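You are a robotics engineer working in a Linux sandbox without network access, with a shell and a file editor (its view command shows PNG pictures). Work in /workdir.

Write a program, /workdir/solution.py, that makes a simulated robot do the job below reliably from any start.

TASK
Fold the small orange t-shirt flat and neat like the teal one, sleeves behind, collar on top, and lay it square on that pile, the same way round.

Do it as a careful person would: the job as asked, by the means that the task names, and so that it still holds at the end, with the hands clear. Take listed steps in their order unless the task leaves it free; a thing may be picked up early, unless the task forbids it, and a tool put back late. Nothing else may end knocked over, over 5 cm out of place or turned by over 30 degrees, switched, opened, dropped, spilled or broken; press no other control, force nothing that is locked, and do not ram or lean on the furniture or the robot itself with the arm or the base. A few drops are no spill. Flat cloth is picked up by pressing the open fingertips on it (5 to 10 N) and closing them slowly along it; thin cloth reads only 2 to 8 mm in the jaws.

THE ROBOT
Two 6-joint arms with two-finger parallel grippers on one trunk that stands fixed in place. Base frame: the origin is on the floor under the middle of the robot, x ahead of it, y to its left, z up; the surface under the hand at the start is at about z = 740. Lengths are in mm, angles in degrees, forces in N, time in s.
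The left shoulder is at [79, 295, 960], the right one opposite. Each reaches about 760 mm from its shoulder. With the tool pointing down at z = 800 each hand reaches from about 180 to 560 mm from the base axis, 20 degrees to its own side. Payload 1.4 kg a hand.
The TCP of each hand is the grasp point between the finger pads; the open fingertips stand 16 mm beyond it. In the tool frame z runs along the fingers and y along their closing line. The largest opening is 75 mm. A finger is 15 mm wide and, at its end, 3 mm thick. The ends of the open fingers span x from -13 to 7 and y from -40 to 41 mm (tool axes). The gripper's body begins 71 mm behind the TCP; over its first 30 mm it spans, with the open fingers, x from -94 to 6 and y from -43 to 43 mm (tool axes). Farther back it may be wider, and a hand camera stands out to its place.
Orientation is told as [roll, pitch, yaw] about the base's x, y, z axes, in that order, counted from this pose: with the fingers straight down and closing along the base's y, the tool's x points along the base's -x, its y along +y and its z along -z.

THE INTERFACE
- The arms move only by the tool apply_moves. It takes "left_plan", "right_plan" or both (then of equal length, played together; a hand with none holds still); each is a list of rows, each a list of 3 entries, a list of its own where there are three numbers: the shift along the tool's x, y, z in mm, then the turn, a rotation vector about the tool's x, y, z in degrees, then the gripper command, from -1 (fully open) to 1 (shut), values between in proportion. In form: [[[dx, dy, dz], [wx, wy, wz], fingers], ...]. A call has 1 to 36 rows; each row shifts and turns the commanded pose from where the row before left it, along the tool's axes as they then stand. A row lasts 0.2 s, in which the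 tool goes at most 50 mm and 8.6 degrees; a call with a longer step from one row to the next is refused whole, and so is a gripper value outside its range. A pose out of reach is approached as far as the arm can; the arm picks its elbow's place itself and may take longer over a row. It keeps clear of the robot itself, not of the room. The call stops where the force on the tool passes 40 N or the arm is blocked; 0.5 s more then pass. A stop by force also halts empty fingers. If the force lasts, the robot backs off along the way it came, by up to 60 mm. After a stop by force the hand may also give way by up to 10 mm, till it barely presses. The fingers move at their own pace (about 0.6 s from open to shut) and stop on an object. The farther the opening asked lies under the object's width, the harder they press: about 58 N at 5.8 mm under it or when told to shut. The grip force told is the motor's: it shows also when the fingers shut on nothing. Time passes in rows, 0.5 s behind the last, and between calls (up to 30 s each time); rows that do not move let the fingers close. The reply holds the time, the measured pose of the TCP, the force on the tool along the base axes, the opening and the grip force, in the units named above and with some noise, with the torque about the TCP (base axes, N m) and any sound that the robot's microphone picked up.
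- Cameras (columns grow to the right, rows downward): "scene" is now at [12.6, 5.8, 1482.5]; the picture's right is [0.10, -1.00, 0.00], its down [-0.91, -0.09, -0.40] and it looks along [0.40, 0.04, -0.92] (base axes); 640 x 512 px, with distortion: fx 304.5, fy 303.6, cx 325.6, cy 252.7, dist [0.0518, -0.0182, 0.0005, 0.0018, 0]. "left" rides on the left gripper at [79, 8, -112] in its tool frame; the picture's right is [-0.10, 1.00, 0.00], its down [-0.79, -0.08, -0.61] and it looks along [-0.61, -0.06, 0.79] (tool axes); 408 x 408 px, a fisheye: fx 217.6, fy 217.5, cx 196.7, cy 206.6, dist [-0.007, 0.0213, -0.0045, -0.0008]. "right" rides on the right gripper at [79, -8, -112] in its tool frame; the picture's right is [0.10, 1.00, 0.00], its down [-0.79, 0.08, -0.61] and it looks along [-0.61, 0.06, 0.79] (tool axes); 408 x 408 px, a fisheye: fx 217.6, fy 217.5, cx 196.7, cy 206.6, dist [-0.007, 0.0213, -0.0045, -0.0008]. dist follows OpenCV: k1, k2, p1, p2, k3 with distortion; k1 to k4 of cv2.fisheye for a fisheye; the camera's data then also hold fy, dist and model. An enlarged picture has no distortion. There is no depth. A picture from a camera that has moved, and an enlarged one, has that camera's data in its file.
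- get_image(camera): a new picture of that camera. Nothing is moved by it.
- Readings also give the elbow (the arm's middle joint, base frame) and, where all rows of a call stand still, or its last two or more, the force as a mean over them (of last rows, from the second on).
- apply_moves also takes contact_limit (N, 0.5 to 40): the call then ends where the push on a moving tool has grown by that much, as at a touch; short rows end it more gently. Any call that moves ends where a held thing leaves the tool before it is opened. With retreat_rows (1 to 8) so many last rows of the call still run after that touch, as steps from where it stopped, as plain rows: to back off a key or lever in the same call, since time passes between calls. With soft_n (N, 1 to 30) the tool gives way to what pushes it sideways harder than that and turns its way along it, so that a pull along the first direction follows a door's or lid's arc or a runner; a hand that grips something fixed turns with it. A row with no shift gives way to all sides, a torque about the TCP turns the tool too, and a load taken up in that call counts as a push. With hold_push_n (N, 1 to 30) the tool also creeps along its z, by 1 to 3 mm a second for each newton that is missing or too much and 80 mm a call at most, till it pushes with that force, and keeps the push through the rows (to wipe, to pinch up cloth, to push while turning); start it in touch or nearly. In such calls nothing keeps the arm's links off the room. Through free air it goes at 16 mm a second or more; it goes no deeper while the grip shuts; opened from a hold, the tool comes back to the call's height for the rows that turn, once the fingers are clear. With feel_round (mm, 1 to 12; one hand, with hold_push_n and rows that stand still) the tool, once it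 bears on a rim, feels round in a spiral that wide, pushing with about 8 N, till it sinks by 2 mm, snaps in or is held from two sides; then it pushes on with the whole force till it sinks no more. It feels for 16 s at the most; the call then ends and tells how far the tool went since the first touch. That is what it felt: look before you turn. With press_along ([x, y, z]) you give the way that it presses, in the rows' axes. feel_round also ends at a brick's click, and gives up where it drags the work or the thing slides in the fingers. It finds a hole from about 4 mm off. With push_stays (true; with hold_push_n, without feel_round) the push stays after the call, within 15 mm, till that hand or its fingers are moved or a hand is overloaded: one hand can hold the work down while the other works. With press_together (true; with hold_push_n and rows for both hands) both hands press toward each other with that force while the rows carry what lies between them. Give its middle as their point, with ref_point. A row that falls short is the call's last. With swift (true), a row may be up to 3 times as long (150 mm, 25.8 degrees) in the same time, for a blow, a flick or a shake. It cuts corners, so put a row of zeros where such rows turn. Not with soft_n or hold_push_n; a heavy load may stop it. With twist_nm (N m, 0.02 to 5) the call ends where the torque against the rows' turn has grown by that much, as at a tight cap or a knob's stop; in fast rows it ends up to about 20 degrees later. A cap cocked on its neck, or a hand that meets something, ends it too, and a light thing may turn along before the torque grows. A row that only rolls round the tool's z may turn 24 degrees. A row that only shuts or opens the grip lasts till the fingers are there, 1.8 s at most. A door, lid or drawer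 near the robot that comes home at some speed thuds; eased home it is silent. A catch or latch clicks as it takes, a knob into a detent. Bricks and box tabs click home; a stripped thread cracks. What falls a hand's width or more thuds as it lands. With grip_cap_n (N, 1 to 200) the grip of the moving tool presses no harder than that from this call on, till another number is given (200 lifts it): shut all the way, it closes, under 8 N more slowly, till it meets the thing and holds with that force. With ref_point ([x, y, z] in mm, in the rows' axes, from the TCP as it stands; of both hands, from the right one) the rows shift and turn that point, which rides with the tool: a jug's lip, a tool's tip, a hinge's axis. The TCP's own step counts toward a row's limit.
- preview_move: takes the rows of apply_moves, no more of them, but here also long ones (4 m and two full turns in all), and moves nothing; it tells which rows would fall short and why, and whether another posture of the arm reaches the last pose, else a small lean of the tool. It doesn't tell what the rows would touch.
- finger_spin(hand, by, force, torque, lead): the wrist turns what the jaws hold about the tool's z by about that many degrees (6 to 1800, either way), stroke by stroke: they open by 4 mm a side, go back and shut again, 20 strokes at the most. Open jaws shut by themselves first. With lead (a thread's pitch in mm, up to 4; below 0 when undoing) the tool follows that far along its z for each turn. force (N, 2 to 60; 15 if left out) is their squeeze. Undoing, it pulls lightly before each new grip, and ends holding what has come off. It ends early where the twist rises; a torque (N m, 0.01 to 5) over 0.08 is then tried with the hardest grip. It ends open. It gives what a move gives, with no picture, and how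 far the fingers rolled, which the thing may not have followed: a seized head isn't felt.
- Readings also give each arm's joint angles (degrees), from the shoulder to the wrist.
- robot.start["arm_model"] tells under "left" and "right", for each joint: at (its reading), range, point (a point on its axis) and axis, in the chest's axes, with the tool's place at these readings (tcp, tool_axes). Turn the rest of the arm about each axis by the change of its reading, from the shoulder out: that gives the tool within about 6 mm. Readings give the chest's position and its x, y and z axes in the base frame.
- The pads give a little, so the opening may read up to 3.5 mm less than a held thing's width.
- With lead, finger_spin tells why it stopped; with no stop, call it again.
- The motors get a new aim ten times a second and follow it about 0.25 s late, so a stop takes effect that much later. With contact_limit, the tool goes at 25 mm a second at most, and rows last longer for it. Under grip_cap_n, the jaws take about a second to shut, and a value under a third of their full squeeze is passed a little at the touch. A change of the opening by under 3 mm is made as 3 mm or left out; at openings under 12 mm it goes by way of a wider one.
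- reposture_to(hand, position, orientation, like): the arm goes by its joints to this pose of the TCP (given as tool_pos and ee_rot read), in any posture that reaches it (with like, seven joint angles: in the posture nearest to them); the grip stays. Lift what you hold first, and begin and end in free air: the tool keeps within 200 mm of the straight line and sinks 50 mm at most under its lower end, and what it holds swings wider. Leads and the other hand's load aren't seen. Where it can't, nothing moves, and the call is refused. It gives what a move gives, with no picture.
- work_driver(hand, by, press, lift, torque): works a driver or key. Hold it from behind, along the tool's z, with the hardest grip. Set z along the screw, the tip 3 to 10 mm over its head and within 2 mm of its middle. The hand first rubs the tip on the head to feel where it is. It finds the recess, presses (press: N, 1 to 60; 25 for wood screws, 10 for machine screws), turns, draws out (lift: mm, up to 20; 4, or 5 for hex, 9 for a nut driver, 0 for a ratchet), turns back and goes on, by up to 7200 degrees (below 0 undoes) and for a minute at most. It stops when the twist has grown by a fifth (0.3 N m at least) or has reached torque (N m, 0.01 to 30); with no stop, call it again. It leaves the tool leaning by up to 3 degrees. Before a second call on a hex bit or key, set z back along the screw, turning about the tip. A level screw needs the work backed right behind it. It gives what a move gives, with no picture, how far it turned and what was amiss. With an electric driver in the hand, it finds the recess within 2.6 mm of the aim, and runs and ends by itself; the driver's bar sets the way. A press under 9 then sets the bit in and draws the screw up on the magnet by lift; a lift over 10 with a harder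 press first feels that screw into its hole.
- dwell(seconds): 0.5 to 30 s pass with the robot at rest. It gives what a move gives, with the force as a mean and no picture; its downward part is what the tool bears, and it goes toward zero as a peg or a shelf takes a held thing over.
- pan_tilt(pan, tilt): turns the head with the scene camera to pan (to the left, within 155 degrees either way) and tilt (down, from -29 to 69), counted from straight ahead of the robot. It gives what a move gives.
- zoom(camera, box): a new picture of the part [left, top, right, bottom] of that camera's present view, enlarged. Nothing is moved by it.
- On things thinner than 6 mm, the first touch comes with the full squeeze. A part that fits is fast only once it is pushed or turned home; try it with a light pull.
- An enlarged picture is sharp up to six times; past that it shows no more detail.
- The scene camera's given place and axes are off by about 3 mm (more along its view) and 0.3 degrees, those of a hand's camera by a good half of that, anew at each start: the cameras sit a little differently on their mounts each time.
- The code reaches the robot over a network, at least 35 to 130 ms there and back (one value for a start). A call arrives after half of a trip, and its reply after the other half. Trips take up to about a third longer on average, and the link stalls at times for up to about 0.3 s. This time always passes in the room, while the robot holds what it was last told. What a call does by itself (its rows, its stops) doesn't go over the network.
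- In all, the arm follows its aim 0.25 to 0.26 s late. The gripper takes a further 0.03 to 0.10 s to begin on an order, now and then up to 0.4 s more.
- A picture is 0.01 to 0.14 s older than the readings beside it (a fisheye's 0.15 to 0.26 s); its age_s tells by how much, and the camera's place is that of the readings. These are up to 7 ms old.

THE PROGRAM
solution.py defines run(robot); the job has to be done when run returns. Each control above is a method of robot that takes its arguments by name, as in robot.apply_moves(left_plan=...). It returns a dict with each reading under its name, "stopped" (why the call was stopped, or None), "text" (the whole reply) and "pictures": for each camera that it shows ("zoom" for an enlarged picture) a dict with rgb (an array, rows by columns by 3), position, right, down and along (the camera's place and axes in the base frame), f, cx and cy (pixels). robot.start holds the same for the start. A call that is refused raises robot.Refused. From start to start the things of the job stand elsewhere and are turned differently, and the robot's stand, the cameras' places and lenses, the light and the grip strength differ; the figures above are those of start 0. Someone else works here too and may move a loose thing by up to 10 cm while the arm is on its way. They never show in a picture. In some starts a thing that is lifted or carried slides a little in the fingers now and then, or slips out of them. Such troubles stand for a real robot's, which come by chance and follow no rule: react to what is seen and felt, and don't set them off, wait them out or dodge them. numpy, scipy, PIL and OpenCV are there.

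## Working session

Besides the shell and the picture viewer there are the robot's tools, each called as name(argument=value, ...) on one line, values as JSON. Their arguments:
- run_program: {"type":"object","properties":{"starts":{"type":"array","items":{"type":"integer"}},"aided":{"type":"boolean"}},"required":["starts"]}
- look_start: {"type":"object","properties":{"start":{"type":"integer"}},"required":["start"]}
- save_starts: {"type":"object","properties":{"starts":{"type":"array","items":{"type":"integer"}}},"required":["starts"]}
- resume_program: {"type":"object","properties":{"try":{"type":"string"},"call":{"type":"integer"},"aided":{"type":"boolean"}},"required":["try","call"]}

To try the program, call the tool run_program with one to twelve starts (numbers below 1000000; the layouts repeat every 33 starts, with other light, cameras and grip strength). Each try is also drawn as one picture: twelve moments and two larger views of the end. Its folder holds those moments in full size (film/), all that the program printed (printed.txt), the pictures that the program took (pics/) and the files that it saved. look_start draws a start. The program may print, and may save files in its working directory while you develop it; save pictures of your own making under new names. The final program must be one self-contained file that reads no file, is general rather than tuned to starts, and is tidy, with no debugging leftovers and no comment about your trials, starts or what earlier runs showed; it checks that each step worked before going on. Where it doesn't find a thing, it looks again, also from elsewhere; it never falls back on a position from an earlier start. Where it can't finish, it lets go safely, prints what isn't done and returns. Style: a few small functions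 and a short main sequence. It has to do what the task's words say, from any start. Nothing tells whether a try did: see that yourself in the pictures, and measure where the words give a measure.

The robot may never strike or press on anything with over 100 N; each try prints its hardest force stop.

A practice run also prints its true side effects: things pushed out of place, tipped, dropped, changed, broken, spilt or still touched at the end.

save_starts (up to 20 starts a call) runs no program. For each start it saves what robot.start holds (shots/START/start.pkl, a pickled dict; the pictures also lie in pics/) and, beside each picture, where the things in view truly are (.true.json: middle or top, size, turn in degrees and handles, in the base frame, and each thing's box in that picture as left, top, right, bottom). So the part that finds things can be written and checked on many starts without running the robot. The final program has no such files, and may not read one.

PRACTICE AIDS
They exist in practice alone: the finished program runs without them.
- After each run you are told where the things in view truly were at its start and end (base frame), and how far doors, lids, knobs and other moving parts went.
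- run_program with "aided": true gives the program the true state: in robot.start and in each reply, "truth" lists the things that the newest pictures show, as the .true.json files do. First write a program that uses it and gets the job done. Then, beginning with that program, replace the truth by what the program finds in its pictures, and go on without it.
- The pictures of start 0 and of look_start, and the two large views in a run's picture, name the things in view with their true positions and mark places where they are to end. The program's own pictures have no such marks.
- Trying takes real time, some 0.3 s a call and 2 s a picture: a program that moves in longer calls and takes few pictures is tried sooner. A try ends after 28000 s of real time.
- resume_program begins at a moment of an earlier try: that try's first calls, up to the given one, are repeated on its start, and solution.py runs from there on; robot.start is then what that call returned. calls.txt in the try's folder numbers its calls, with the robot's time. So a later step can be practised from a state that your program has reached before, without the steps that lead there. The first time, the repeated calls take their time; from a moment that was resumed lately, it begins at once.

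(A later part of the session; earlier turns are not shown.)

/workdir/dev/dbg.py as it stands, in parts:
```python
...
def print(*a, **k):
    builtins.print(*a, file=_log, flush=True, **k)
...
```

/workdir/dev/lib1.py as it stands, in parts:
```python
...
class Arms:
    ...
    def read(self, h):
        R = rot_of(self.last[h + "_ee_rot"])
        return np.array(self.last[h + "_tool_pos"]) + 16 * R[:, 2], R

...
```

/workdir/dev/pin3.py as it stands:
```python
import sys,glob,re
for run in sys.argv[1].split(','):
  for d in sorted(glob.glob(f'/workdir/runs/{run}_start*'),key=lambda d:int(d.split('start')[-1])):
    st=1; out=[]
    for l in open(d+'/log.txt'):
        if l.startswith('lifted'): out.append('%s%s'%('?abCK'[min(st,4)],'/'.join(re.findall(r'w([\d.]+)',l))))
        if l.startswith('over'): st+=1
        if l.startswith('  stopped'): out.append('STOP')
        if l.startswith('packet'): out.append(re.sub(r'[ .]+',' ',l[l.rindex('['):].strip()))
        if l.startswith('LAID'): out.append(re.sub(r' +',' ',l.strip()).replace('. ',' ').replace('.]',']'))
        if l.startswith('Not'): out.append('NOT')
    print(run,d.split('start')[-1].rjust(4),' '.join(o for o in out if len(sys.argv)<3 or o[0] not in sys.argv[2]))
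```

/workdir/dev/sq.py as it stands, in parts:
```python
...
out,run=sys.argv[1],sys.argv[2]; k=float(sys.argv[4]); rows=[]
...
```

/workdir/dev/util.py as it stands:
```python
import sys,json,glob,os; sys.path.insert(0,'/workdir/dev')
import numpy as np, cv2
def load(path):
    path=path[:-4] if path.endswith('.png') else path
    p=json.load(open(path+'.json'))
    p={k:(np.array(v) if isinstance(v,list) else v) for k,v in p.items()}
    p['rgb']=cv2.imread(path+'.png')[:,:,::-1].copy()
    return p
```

```bash
cd /workdir/dev; python3 pin3.py 062; python3 laid.py a 062 172,174,176,177,182,183 300; python3 laid.py b 062 184,186,188,189,192 300; python3 -c "
import cv2,numpy as np
a=cv2.imread('a.png');b=cv2.imread('b.png');b=np.pad(b,((0,0),(0,a.shape[1]-b.shape[1]),(0,0)));cv2.imwrite('a.png',np.vstack([a[:300],a[600:],b[:300],b[600:]]))"; sed -E 's/\[ +/[/g; s/ +/ /g' ../runs/062_start196/log.txt | cut -c1-200 | tail -22; grep -B2 -A2 stopped ../runs/062_start172/log.txt | cut -c1-200
```

```text
062  172 a2.0/3.4 b3.4/3.7 C3.1/3.1 STOP [228 179 ] K3.7/4.8 LAID [-2 2] 4.8 [221 185] [-110 -91] [113 95]
062  174 a2.5/3.6 b2.9/3.6 C2.9/3.0 [235 172 ] K3.8/4.4 LAID [-10 7] 6.3 [230 180] [-121 -86] [109 98]
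062  176 a3.4/3.2 b1.9/1.7 C3.0/2.9 [244 185 ] K2.3/3.8 LAID [-13 12] -1.1 [240 189] [-134 -83] [107 107]
062  177 a2.5/3.7 b2.1/2.8 C1.8/1.8 [240 170 ] K4.4/5.5 LAID [0 2] 0.4 [236 190] [-118 -95] [119 95]
062  182 a2.0/3.5 b0.0/32.9 b3.6/3.5 C2.8/3.4 [231 203 ] K0.0/33.5 [227 203 ] K3.4/5.6 LAID [-2 8] -0.4 [226 205] [-115 -94] [111 111]
062  183 a2.7/3.3 b0.0/33.1 b1.9/3.6 C3.1/3.1 [231 177 ] K1.9/4.3 LAID [-10 4] 2.3 [219 188] [-119 -92] [102 96]
062  184 a2.7/3.7 b2.7/3.1 C2.7/2.7 [250 178 ] K4.1/4.4 LAID [-14 2] 1.9 [246 183] [-137 -90] [110 93]
062  186 a2.0/3.8 b3.0/3.8 C3.2/2.5 [233 177 ] K3.8/4.8 LAID [-4 4] -1.8 [223 192] [-117 -91] [109 102]
062  188 a2.3/3.9 b3.1/0.0 b2.9/2.1 C1.8/2.9 [235 185 ] K4.4/4.4 LAID [ 4 11] -1.4 [232 199] [-113 -89] [122 108]
062  189 a2.8/3.6 b2.8/3.6 C3.2/2.0 [232 171 ] K6.2/5.0 LAID [-1 7] 1.6 [226 180] [-113 -86] [113 96]
062  192 a1.9/2.4 b2.1/3.4 C3.0/2.5 [231 181 ] K5.2/4.5 LAID [-6 10] -1.8 [230 187] [-122 -84] [111 104]
062  196 a2.0/3.4 b2.8/3.4 NOT
pressed {'left': [-3.0, 15.0, 6.7], 'right': [-5.0, -7.0, 0.0]} t=40/149 | l [248 154 742] e[0 -3 13] F[-3 0 14] w33.0 | r [363 -155 738] e[1 1 17] F[-2 -1 10] w33.0
pressed {'left': [-6.0, -4.0, 0.3], 'right': [-2.0, -2.0, 0.0]} t=45/181 | l [247 171 742] e[2 -2 12] F[-2 0 14] w32.9 | r [359 -161 738] e[2 2 16] F[-1 1 11] w33.0
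pressed {'left': [-3.0, -0.0, 0.1]} t=49/213 | l [243 168 742] e[4 0 12] F[-1 1 11] w32.9 | r [359 -161 738] e[2 2 16] F[-1 0 10] w33.0
shut t=54/263 | l [246 168 742] e[7 0 11] F[-1 -1 11] w2.0 | r [360 -162 738] e[3 1 16] F[-2 0 10] w3.4
lifted [0. 0.] t=55/270 | l [238 171 754] e[-1 2 -2] F[1 0 -1] w2.0 | r [353 -166 748] e[-4 -2 -4] F[2 2 -1] w3.4
over t=58/294 | l [497 192 759] e[-3 0 5] F[-2 0 1] w2.0 | r [437 -154 758] e[-2 0 4] F[-1 0 0] w3.4
frame [483. -161.] 95.0 gap 5.5 v+ [76. 79.] v- [-155. -157.] ext [0. -252.] [449. 78.]
slide t=80/367 | l [427 174 743] e[3 -1 14] F[0 -1 6] w0.0 | r [449 -90 742] e[3 3 15] F[-1 0 4] w0.0
 !! off left [267. 173. 729.] [40. -14. 12.] ["left joints allow a turn about the tool's z of: [130.0, -120.0]", "right joints allow a turn about the tool's z of: [110.0, -130.0]"]
 !! off right [273. -114. 727.] [30. 14. 15.] ["left joints allow a turn about the tool's z of: [130.0, -120.0]", "right joints allow a turn about the tool's z of: [110.0, -130.0]"]
slid t=84/392 | l [307 159 741] e[40 -14 12] F[4 -1 8] w0.0 | r [303 -100 742] e[30 14 15] F[3 1 10] w0.0
frame [319. -178.] 88.9 gap 5.4 v+ [70. 76.] v- [-162. -157.] ext [-3. -249.] [448. 79.]
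pressed {'left': [4.0, -1.0, -5.0], 'right': [1.0, -11.0, 0.0]} t=100/433 | l [550 148 740] e[7 -2 24] F[-1 0 6] w33.0 | r [456 -165 739] e[3 1 20] F[-1 0 8] w33.0
pressed {'left': [5.0, -1.0, -0.6], 'right': [-1.0, -4.0, 0.0]} t=105/465 | l [552 147 741] e[5 -1 24] F[-2 1 6] w33.0 | r [458 -174 739] e[3 3 20] F[-2 0 7] w33.0
 !! margin left [552. 148. 757.] 511.0 [76. 30. 79. -1. 101.]
pressed {'left': [3.0, 1.0, 0.2], 'right': [-1.0, 0.0, 0.0]} t=110/500 | l [558 144 741] e[6 -3 25] F[-5 2 6] w33.0 | r [456 -179 739] e[2 2 20] F[-2 0 8] w33.0
shut t=115/547 | l [559 142 740] e[8 -5 24] F[-4 2 6] w2.8 | r [458 -180 738] e[5 1 19] F[-1 0 6] w3.4
 !! margin left [552. 148. 754.] 511.0 [77. 30. 79. -1. 101.]
lifted [-5.7 3.2] t=116/555 | l [545 147 743] e[-7 0 -11] F[6 -1 -1] w2.8 | r [448 -184 744] e[-5 -2 -8] F[1 1 -2] w3.4
over t=119/581 | l [326 141 768] e[9 -8 10] F[-2 0 7] w2.8 | r [409 -172 752] e[-2 6 -2] F[1 1 0] w3.4
frame [343. -178.] 92.4 gap 9.9 v+ [78. 78.] v- [-79. -64.] ext [-1. -84.] [431. 80.]
Not done: the shirt does not lie as it should for the next fold
teal [ 413. -403.  740.] 10.2 [218. 188.] ('goal', array([ 400., -310.]), 8)
push 1.0 94 5 -2 -2 open 75 z [ 0.  0. -1.] [ 0.  0. -1.] [ 0.  0. -1.]
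  stopped: stopped in row 7 (right hand): the force on the tool passed its limit at 40 N (the readings are from after the stop); th []
teal [ 413. -403.  740.] 10.3 [218. 188.] ('goal', array([ 400., -310.]), 8)
push 1.0 94 5 -2 -2 open 75 z [ 0.  0. -1.] [ 0.  0. -1.] [ 0.  0. -1.]
```

View /workdir/dev/a.png

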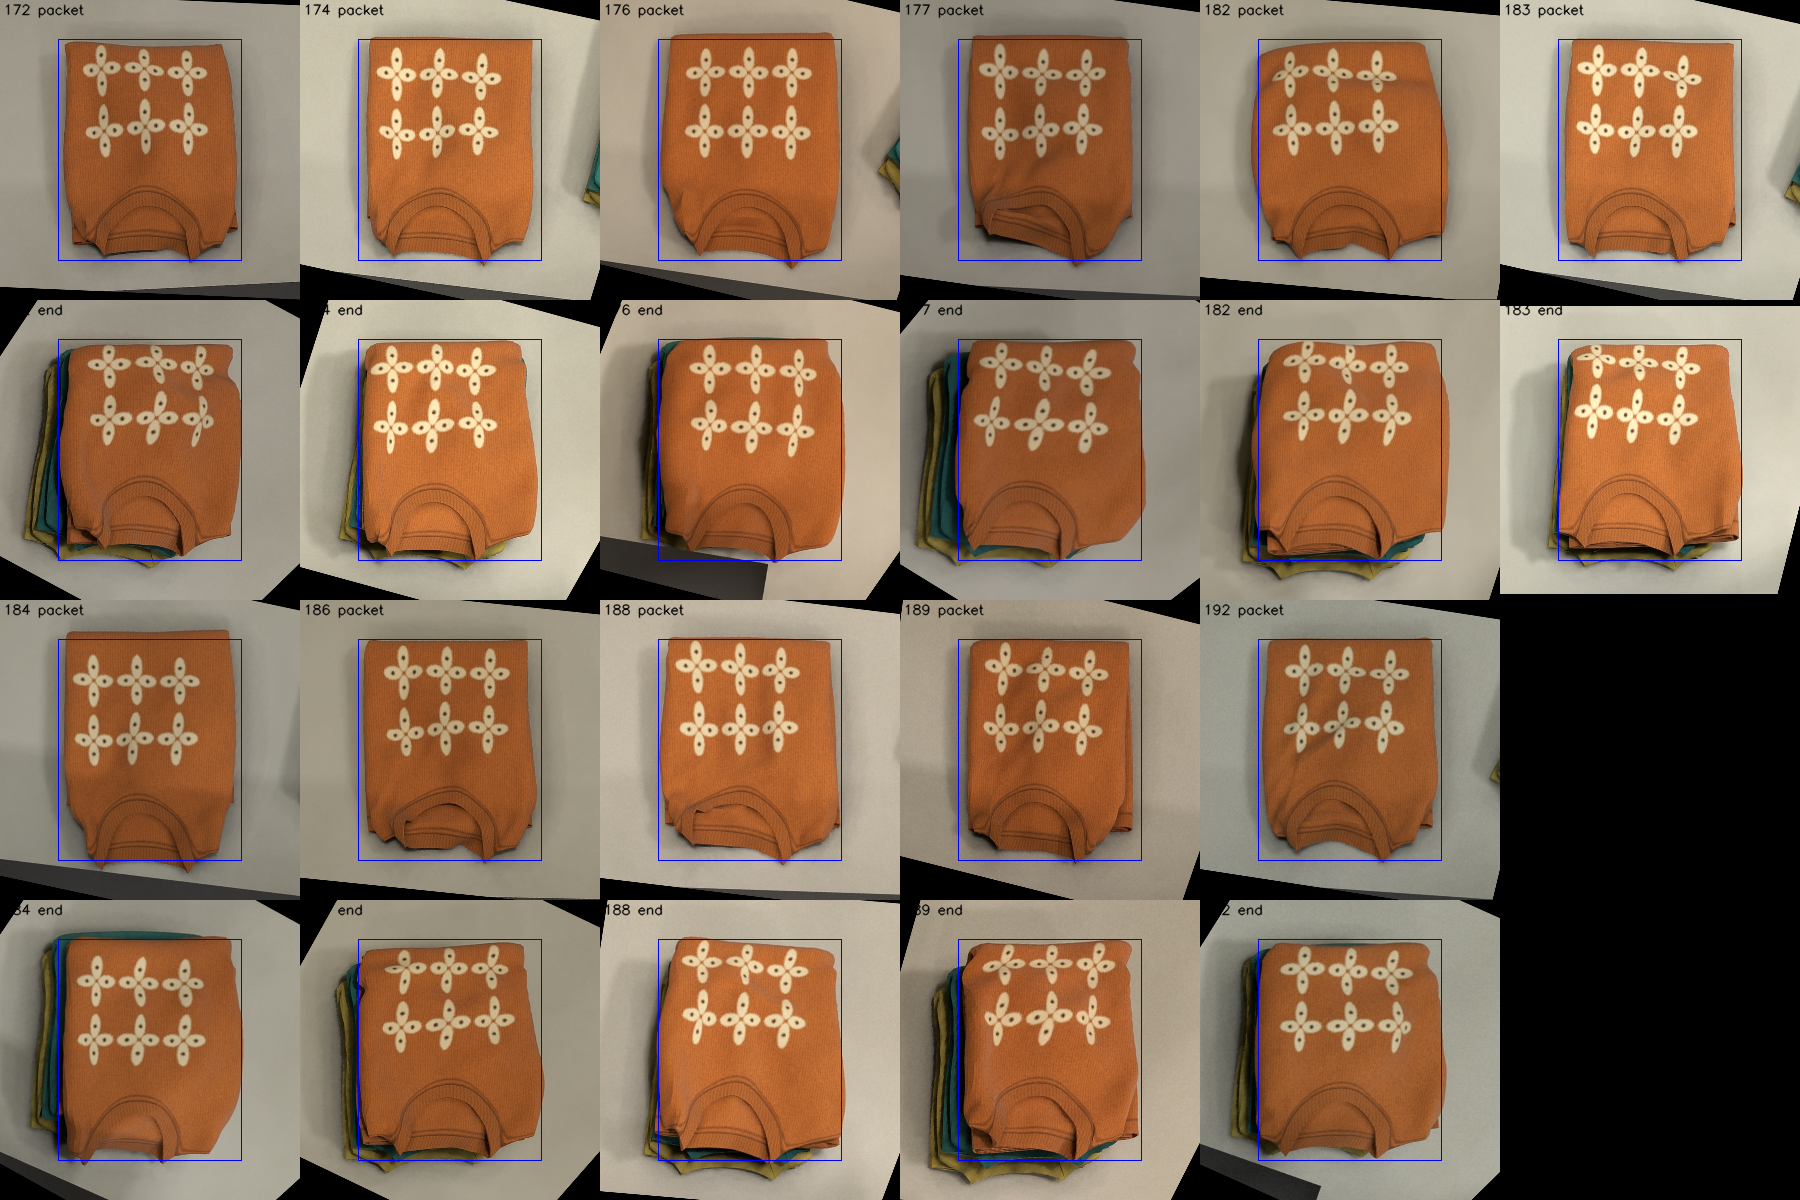

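```bash
cd /workdir/dev; python3 sq.py a 062 172,176,182,184,188,192,174,177,183,186,189,196 0.6; cat > ov2.py <<'E'
import sys,glob,re
for run in sys.argv[1].split(','):
  for d in sorted(glob.glob(f'/workdir/runs/{run}_start*'),key=lambda d:int(d.split('start')[-1])):
    L=open(d+'/log.txt').read().split('\n'); out=[]
    for i,l in enumerate(L):
        if l.startswith('over') and len(out)<2:
            z=re.findall(r'\| \w \[([^\]]*)\] e\[([^\]]*)\] F\[([^\]]*)\]',l)
            f=[x for x in L[i:] if x.startswith('frame')][0]
            v=[float(x) for x in re.findall(r'-?\d+\.',f[f.index('v+'):f.index('ext')])]
            out.append(' '.join('z%s e%2s F%2s'%(a.split()[2],b.split()[2],c.split()[2]) for a,b,c in z)+' -> '+('%d %d'%(v[0],v[1]) if not out else 'W %d %d'%(v[0]-v[2],v[1]-v[3])))
    print(run,d.split('start')[-1],L[0][:12].ljust(12),' | '.join(out))
E
python3 ov2.py 061,062
```

```text
061 165 {}           z758 e 4 F 1 z758 e 4 F 1 -> 81 79 | z761 e 3 F 1 z754 e 0 F 0 -> W 175 167
061 166 {}           z759 e 5 F 1 z758 e 4 F 0 -> 83 77 | z763 e 5 F-1 z753 e-1 F 0 -> W 181 160
061 167 {}           z761 e 7 F 2 z756 e 2 F 0 -> 88 79 | z763 e 5 F 0 z756 e 2 F 0 -> W 179 161
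061 168 {}           z760 e 6 F 0 z757 e 3 F 1 -> 84 72 | z760 e 2 F 1 z754 e 0 F 0 -> W 162 165
061 169 {}           z759 e 5 F 0 z757 e 3 F 1 -> 98 74 | z763 e 5 F 2 z757 e 3 F 1 -> W 184 163
061 170 {}           z759 e 5 F 1 z758 e 4 F 1 -> 78 80 | z764 e 6 F 1 z750 e-4 F-1 -> W 198 171
061 171 {}           z760 e 6 F 0 z757 e 3 F 0 -> 82 78 | z763 e 5 F 1 z752 e-2 F 0 -> W 175 164
061 178 {}           z759 e 5 F 1 z758 e 4 F 1 -> 73 80 | z761 e 3 F 1 z753 e-1 F 0 -> W 173 164
061 179 {}           z759 e 5 F 0 z757 e 3 F 1 -> 85 72 | z763 e 5 F 1 z754 e 0 F 1 -> W 164 166
061 180 {}           z759 e 5 F 1 z757 e 3 F 1 -> 85 77 | z762 e 4 F 2 z754 e 0 F 0 -> W 167 173
061 190 {}           z758 e 4 F 1 z758 e 4 F 0 -> 84 71 | z762 e 4 F 1 z754 e 0 F 0 -> W 175 172
061 197 {}           z759 e 5 F 1 z758 e 4 F 0 -> 81 79 | z763 e 5 F 1 z754 e 0 F-1 -> W 174 165
062 172 {'wipe': 45} z758 e 4 F 0 z758 e 4 F 1 -> 82 75 | z762 e 4 F 1 z755 e 1 F 1 -> W 174 156
062 174 {}           z756 e 2 F 0 z758 e 4 F 0 -> 71 79 | z762 e 4 F 2 z754 e 0 F 0 -> W 164 165
062 176 {'wipe': 45} z759 e 5 F 1 z759 e 5 F 1 -> 83 75 | z762 e 4 F 2 z756 e 2 F 0 -> W 175 158
062 177 {}           z759 e 5 F 0 z758 e 4 F 1 -> 85 74 | z762 e 4 F 2 z757 e 3 F 0 -> W 165 159
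062 182 {'wipe': 45} z758 e 4 F 1 z758 e 4 F 0 -> 81 76 | z757 e-1 F 2 z754 e 0 F 0 -> W 160 168
062 183 {}           z759 e 5 F 0 z758 e 4 F 0 -> 73 77 | z761 e 3 F 1 z753 e-1 F 1 -> W 176 161
062 184 {'wipe': 45} z759 e 5 F 1 z758 e 4 F 1 -> 80 75 | z762 e 4 F 2 z754 e 0 F 0 -> W 168 162
062 186 {}           z760 e 6 F 0 z759 e 5 F 0 -> 83 81 | z760 e 2 F 1 z754 e 0 F 0 -> W 169 162
062 188 {'wipe': 45} z758 e 4 F 0 z758 e 4 F 1 -> 80 75 | z762 e 4 F 1 z751 e-3 F-1 -> W 189 163
062 189 {}           z759 e 5 F 0 z758 e 4 F 1 -> 84 74 | z760 e 2 F 1 z756 e 2 F 1 -> W 173 159
062 192 {'wipe': 45} z760 e 6 F 0 z756 e 2 F 1 -> 82 80 | z762 e 4 F 0 z755 e 1 F 2 -> W 167 164
062 196 {}           z759 e 5 F 1 z758 e 4 F 0 -> 76 79 | z768 e10 F 7 z752 e-2 F 0 -> W 157 142
```

View /workdir/dev/a.png

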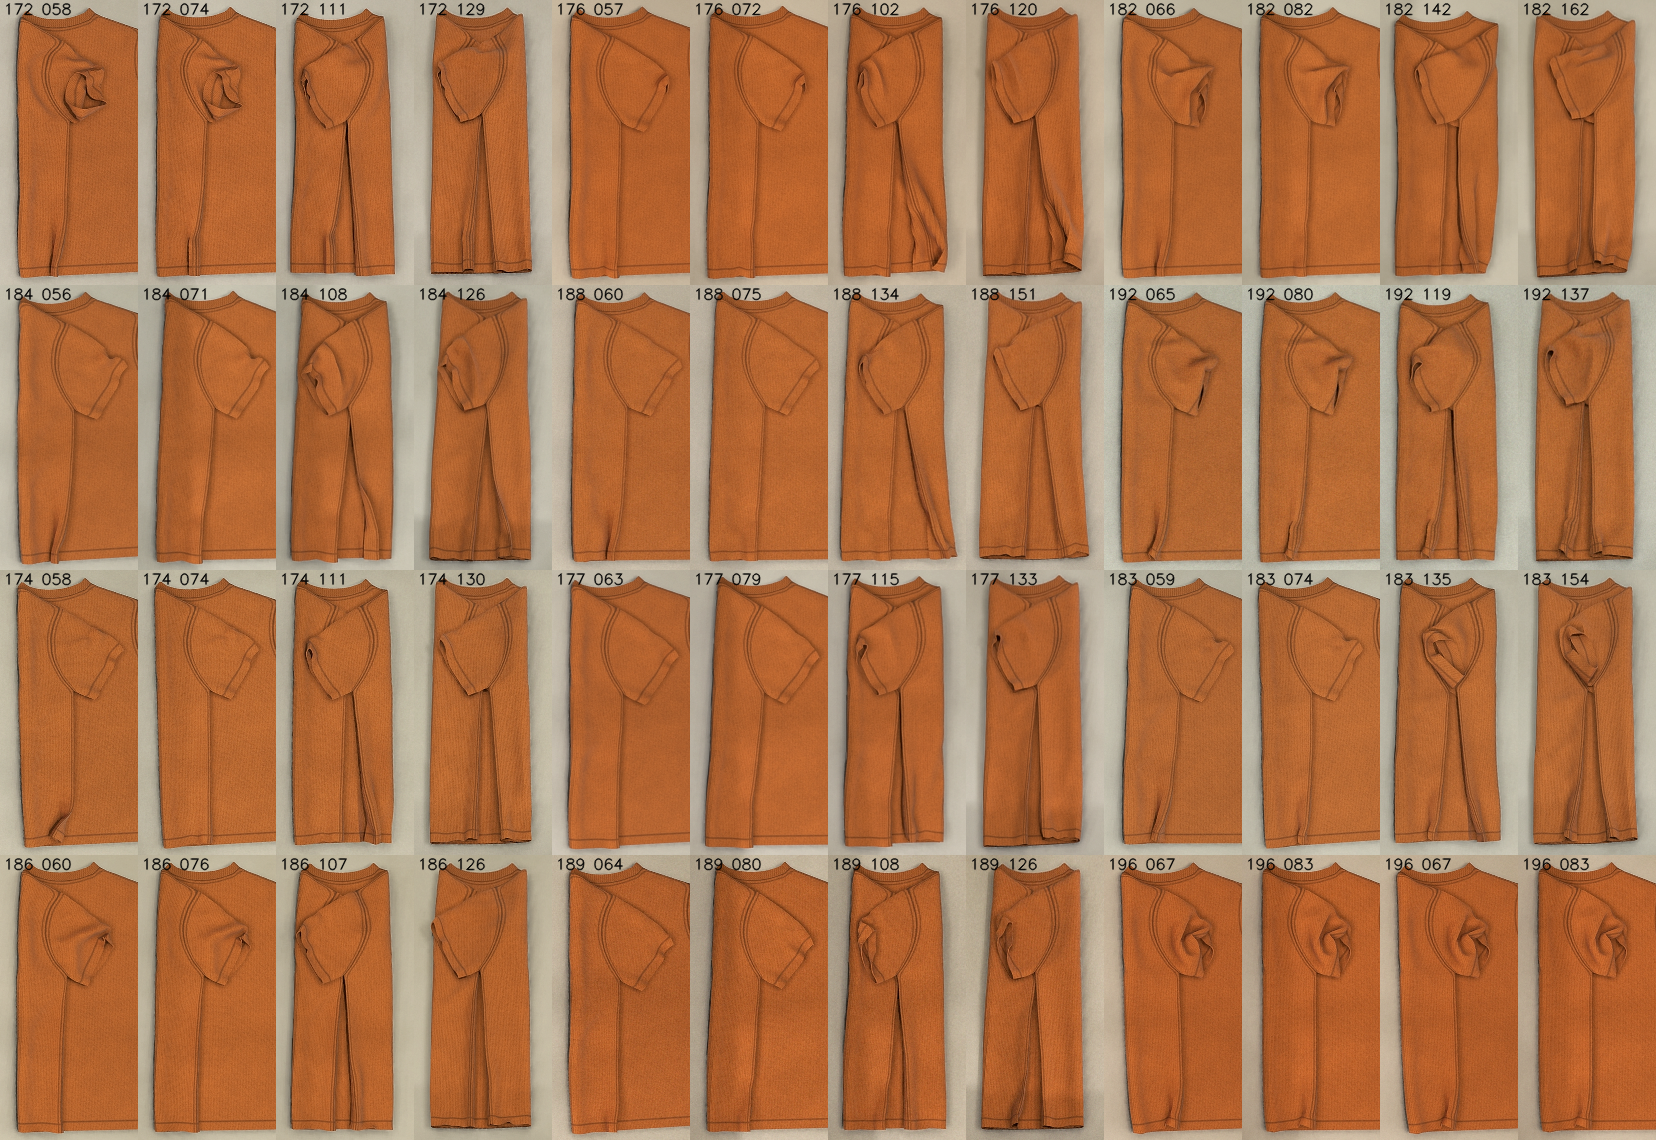

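```bash
cd /workdir && ls dev | head -100 && cp dev/core.py dev/core_062.py && cp dev/steps.py dev/steps_062.py && cp dev/dbg.py dev/dbg_062.py && wc -l dev/core.py dev/steps.py dev/dbg.py dev/var.py && cat dev/mk.sh && cat dev/var.py && cat dev/dbg.py
```

```text
a.png
b.png
cmp.py
core.py
core_039.py
core_043.py
core_046.py
core_051.py
core_061.py
cr.py
d2.py
dbg.py
dbg_046.py
dbg_051.py
dbg_061.py
dry.py
e1.py
e2.py
e3.py
e4.py
exp.py
exp_collar.py
exp_drag.py
exp_fold.py
exp_push.py
exp_t1.py
exp_tow.py
exp_two.py
hp.py
hp2.py
keys.py
laid.py
lib0.py
lib1.py
lib2.py
log.py
log.txt
m1.py
mk.sh
mont.py
ov.py
ov0.png
ov1.png
ov2.png
ov2.py
piles.json
piles_all.json
pin.py
pin2.py
pin3.py
pk.py
pnp.pkl
pnp.py
pnp.txt
res.py
sel.py
show.py
side.py
solution_043.py
solution_046.py
sq.py
st.py
steps.py
steps_039.py
steps_043.py
steps_046.py
steps_047.py
steps_051.py
steps_061.py
steps_old.py
steps_tow.py
t.png
t1.py
t10.py
t11.py
t12.py
t13.py
t14.py
t2.py
t3.py
t4.py
t5.py
t6.py
t7.py
t8.py
t9.py
tops.py
tv.png
tv.py
util.py
var.py
  393 dev/core.py
  371 dev/steps.py
   58 dev/dbg.py
    2 dev/var.py
  824 total
cd /workdir; cat dev/core.py dev/steps.py dev/var.py dev/dbg.py $@ > solution.py; python3 -m py_compile solution.py; date

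VAR = {s: dict(wipe=45) for s in (172, 176, 182, 184, 188, 192)}

# ---- development hooks
import time, builtins, re
_log = open("log.txt", "w")
def print(*a, **k):
    builtins.print(*a, file=_log, flush=True, **k)
_T0 = time.time()
_A = []
CFG = dict(half=[85, 80], wipe=25, stage=0, stop=0, firm=0.8, hard=1.1, cuff=12, pace=22,
           collar=dict(short=12, taut=8, skew=35, reach=16),
           two=dict(reach=13, inset=(22, 15), taut=3, z=58, h=105, short=14, step=20))
def REPORT(frame, points, gap):
    local = frame.local(points)
    try: e = "v+ %s v- %s" % (edge(local, 1, 1, 20, 240)((20, 240)).round(), edge(local, 1, -1, 20, 240)((20, 240)).round())
    except Trouble: e = ""
    print("frame", frame.origin[:2].round(), round(frame.angle, 1), "gap %.1f" % gap, e, "ext", local.min(0).round(), local.max(0).round())
def SETUP(arms):
    _A.append(arms)
    import os, re
    v = VAR.get("run%d" % int(re.findall(r"(\d+)_start", os.getcwd())[-1]), VAR.get(int(re.findall(r"start(\d+)", os.getcwd())[-1]), {}))
    print(v)
    for k, x in v.items():
        if isinstance(x, dict): CFG.setdefault(k, {}).update(x)
        else: CFG[k] = x
    if 'drift' in CFG: arms.drifts = {h: [np.array(CFG['drift'])] for h in HANDS}
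def DBG(tag, cams=(), zoom=None, half=280):
    A = _A[0]; r = A.reply
    s = "%s t=%.0f/%.0f" % (tag, r["t"], time.time() - _T0)
    for h in HANDS:
        p, R = A.pose(h)
        if np.linalg.norm(p - A.PARK[h][0]) < 30: continue
        s += " | %s %s e%s F%s w%s" % (h[0], np.round(p).astype(int), np.round(p - A.aim[h][0]).astype(int), np.round(r[h + "_wrist_force"]).astype(int), r[h + "_grip_width"])
    print(s)
    for h in cams: A.picture(h)
    if zoom is not None: A.close_up(zoom, half)
_move = Arms.move
def _checked(self, paths, *a, **k):
    for h, path in paths.items():
        m = [margin(h, g[0], g[1]) for g in path]
        if min(m) < 0:
            g = path[int(np.argmin(m))]
            print("  !! margin", h, np.round(g[0]), np.round(joints(h, *g[:2])[0]), np.round(joints(h, *g[:2])[1]))
    ok = _move(self, paths, *a, **k)
    if not ok: print("  stopped:", str(self.reply["stopped"])[:120], [l[:200] for l in self.reply["text"].split("\n") if "out of reach" in l])
    else:
        for h in paths:
            e = self.pose(h)[0] - self.aim[h][0]
            if np.linalg.norm(e) > 36: print("  !! off", h, np.round(self.aim[h][0]), np.round(e), repr([l for l in self.reply["text"].split("\n") if not re.match(r"(left_|right_|t:|chest|head)", l)])[:260])
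    return ok
Arms.move = _checked

def SIDEVIEW(arms, pile):
    for tip, axes in ((pile.at(0, -215, 45), tool(pile.angle + 90 - 25, 48)), (pile.at(0, 215, 45), tool(pile.angle - 90 + 25, 48))):
        h = "right" if pile.local(tip)[1] < 0 else "left"
        arms.swing({h: (tip + 120 * UP, axes)}, 75)
        arms.move({h: [(tip + 30 * UP, lean(h, tip + 30 * UP, axes))]})
        arms.picture(h)
        arms.leave([h], 200)
```

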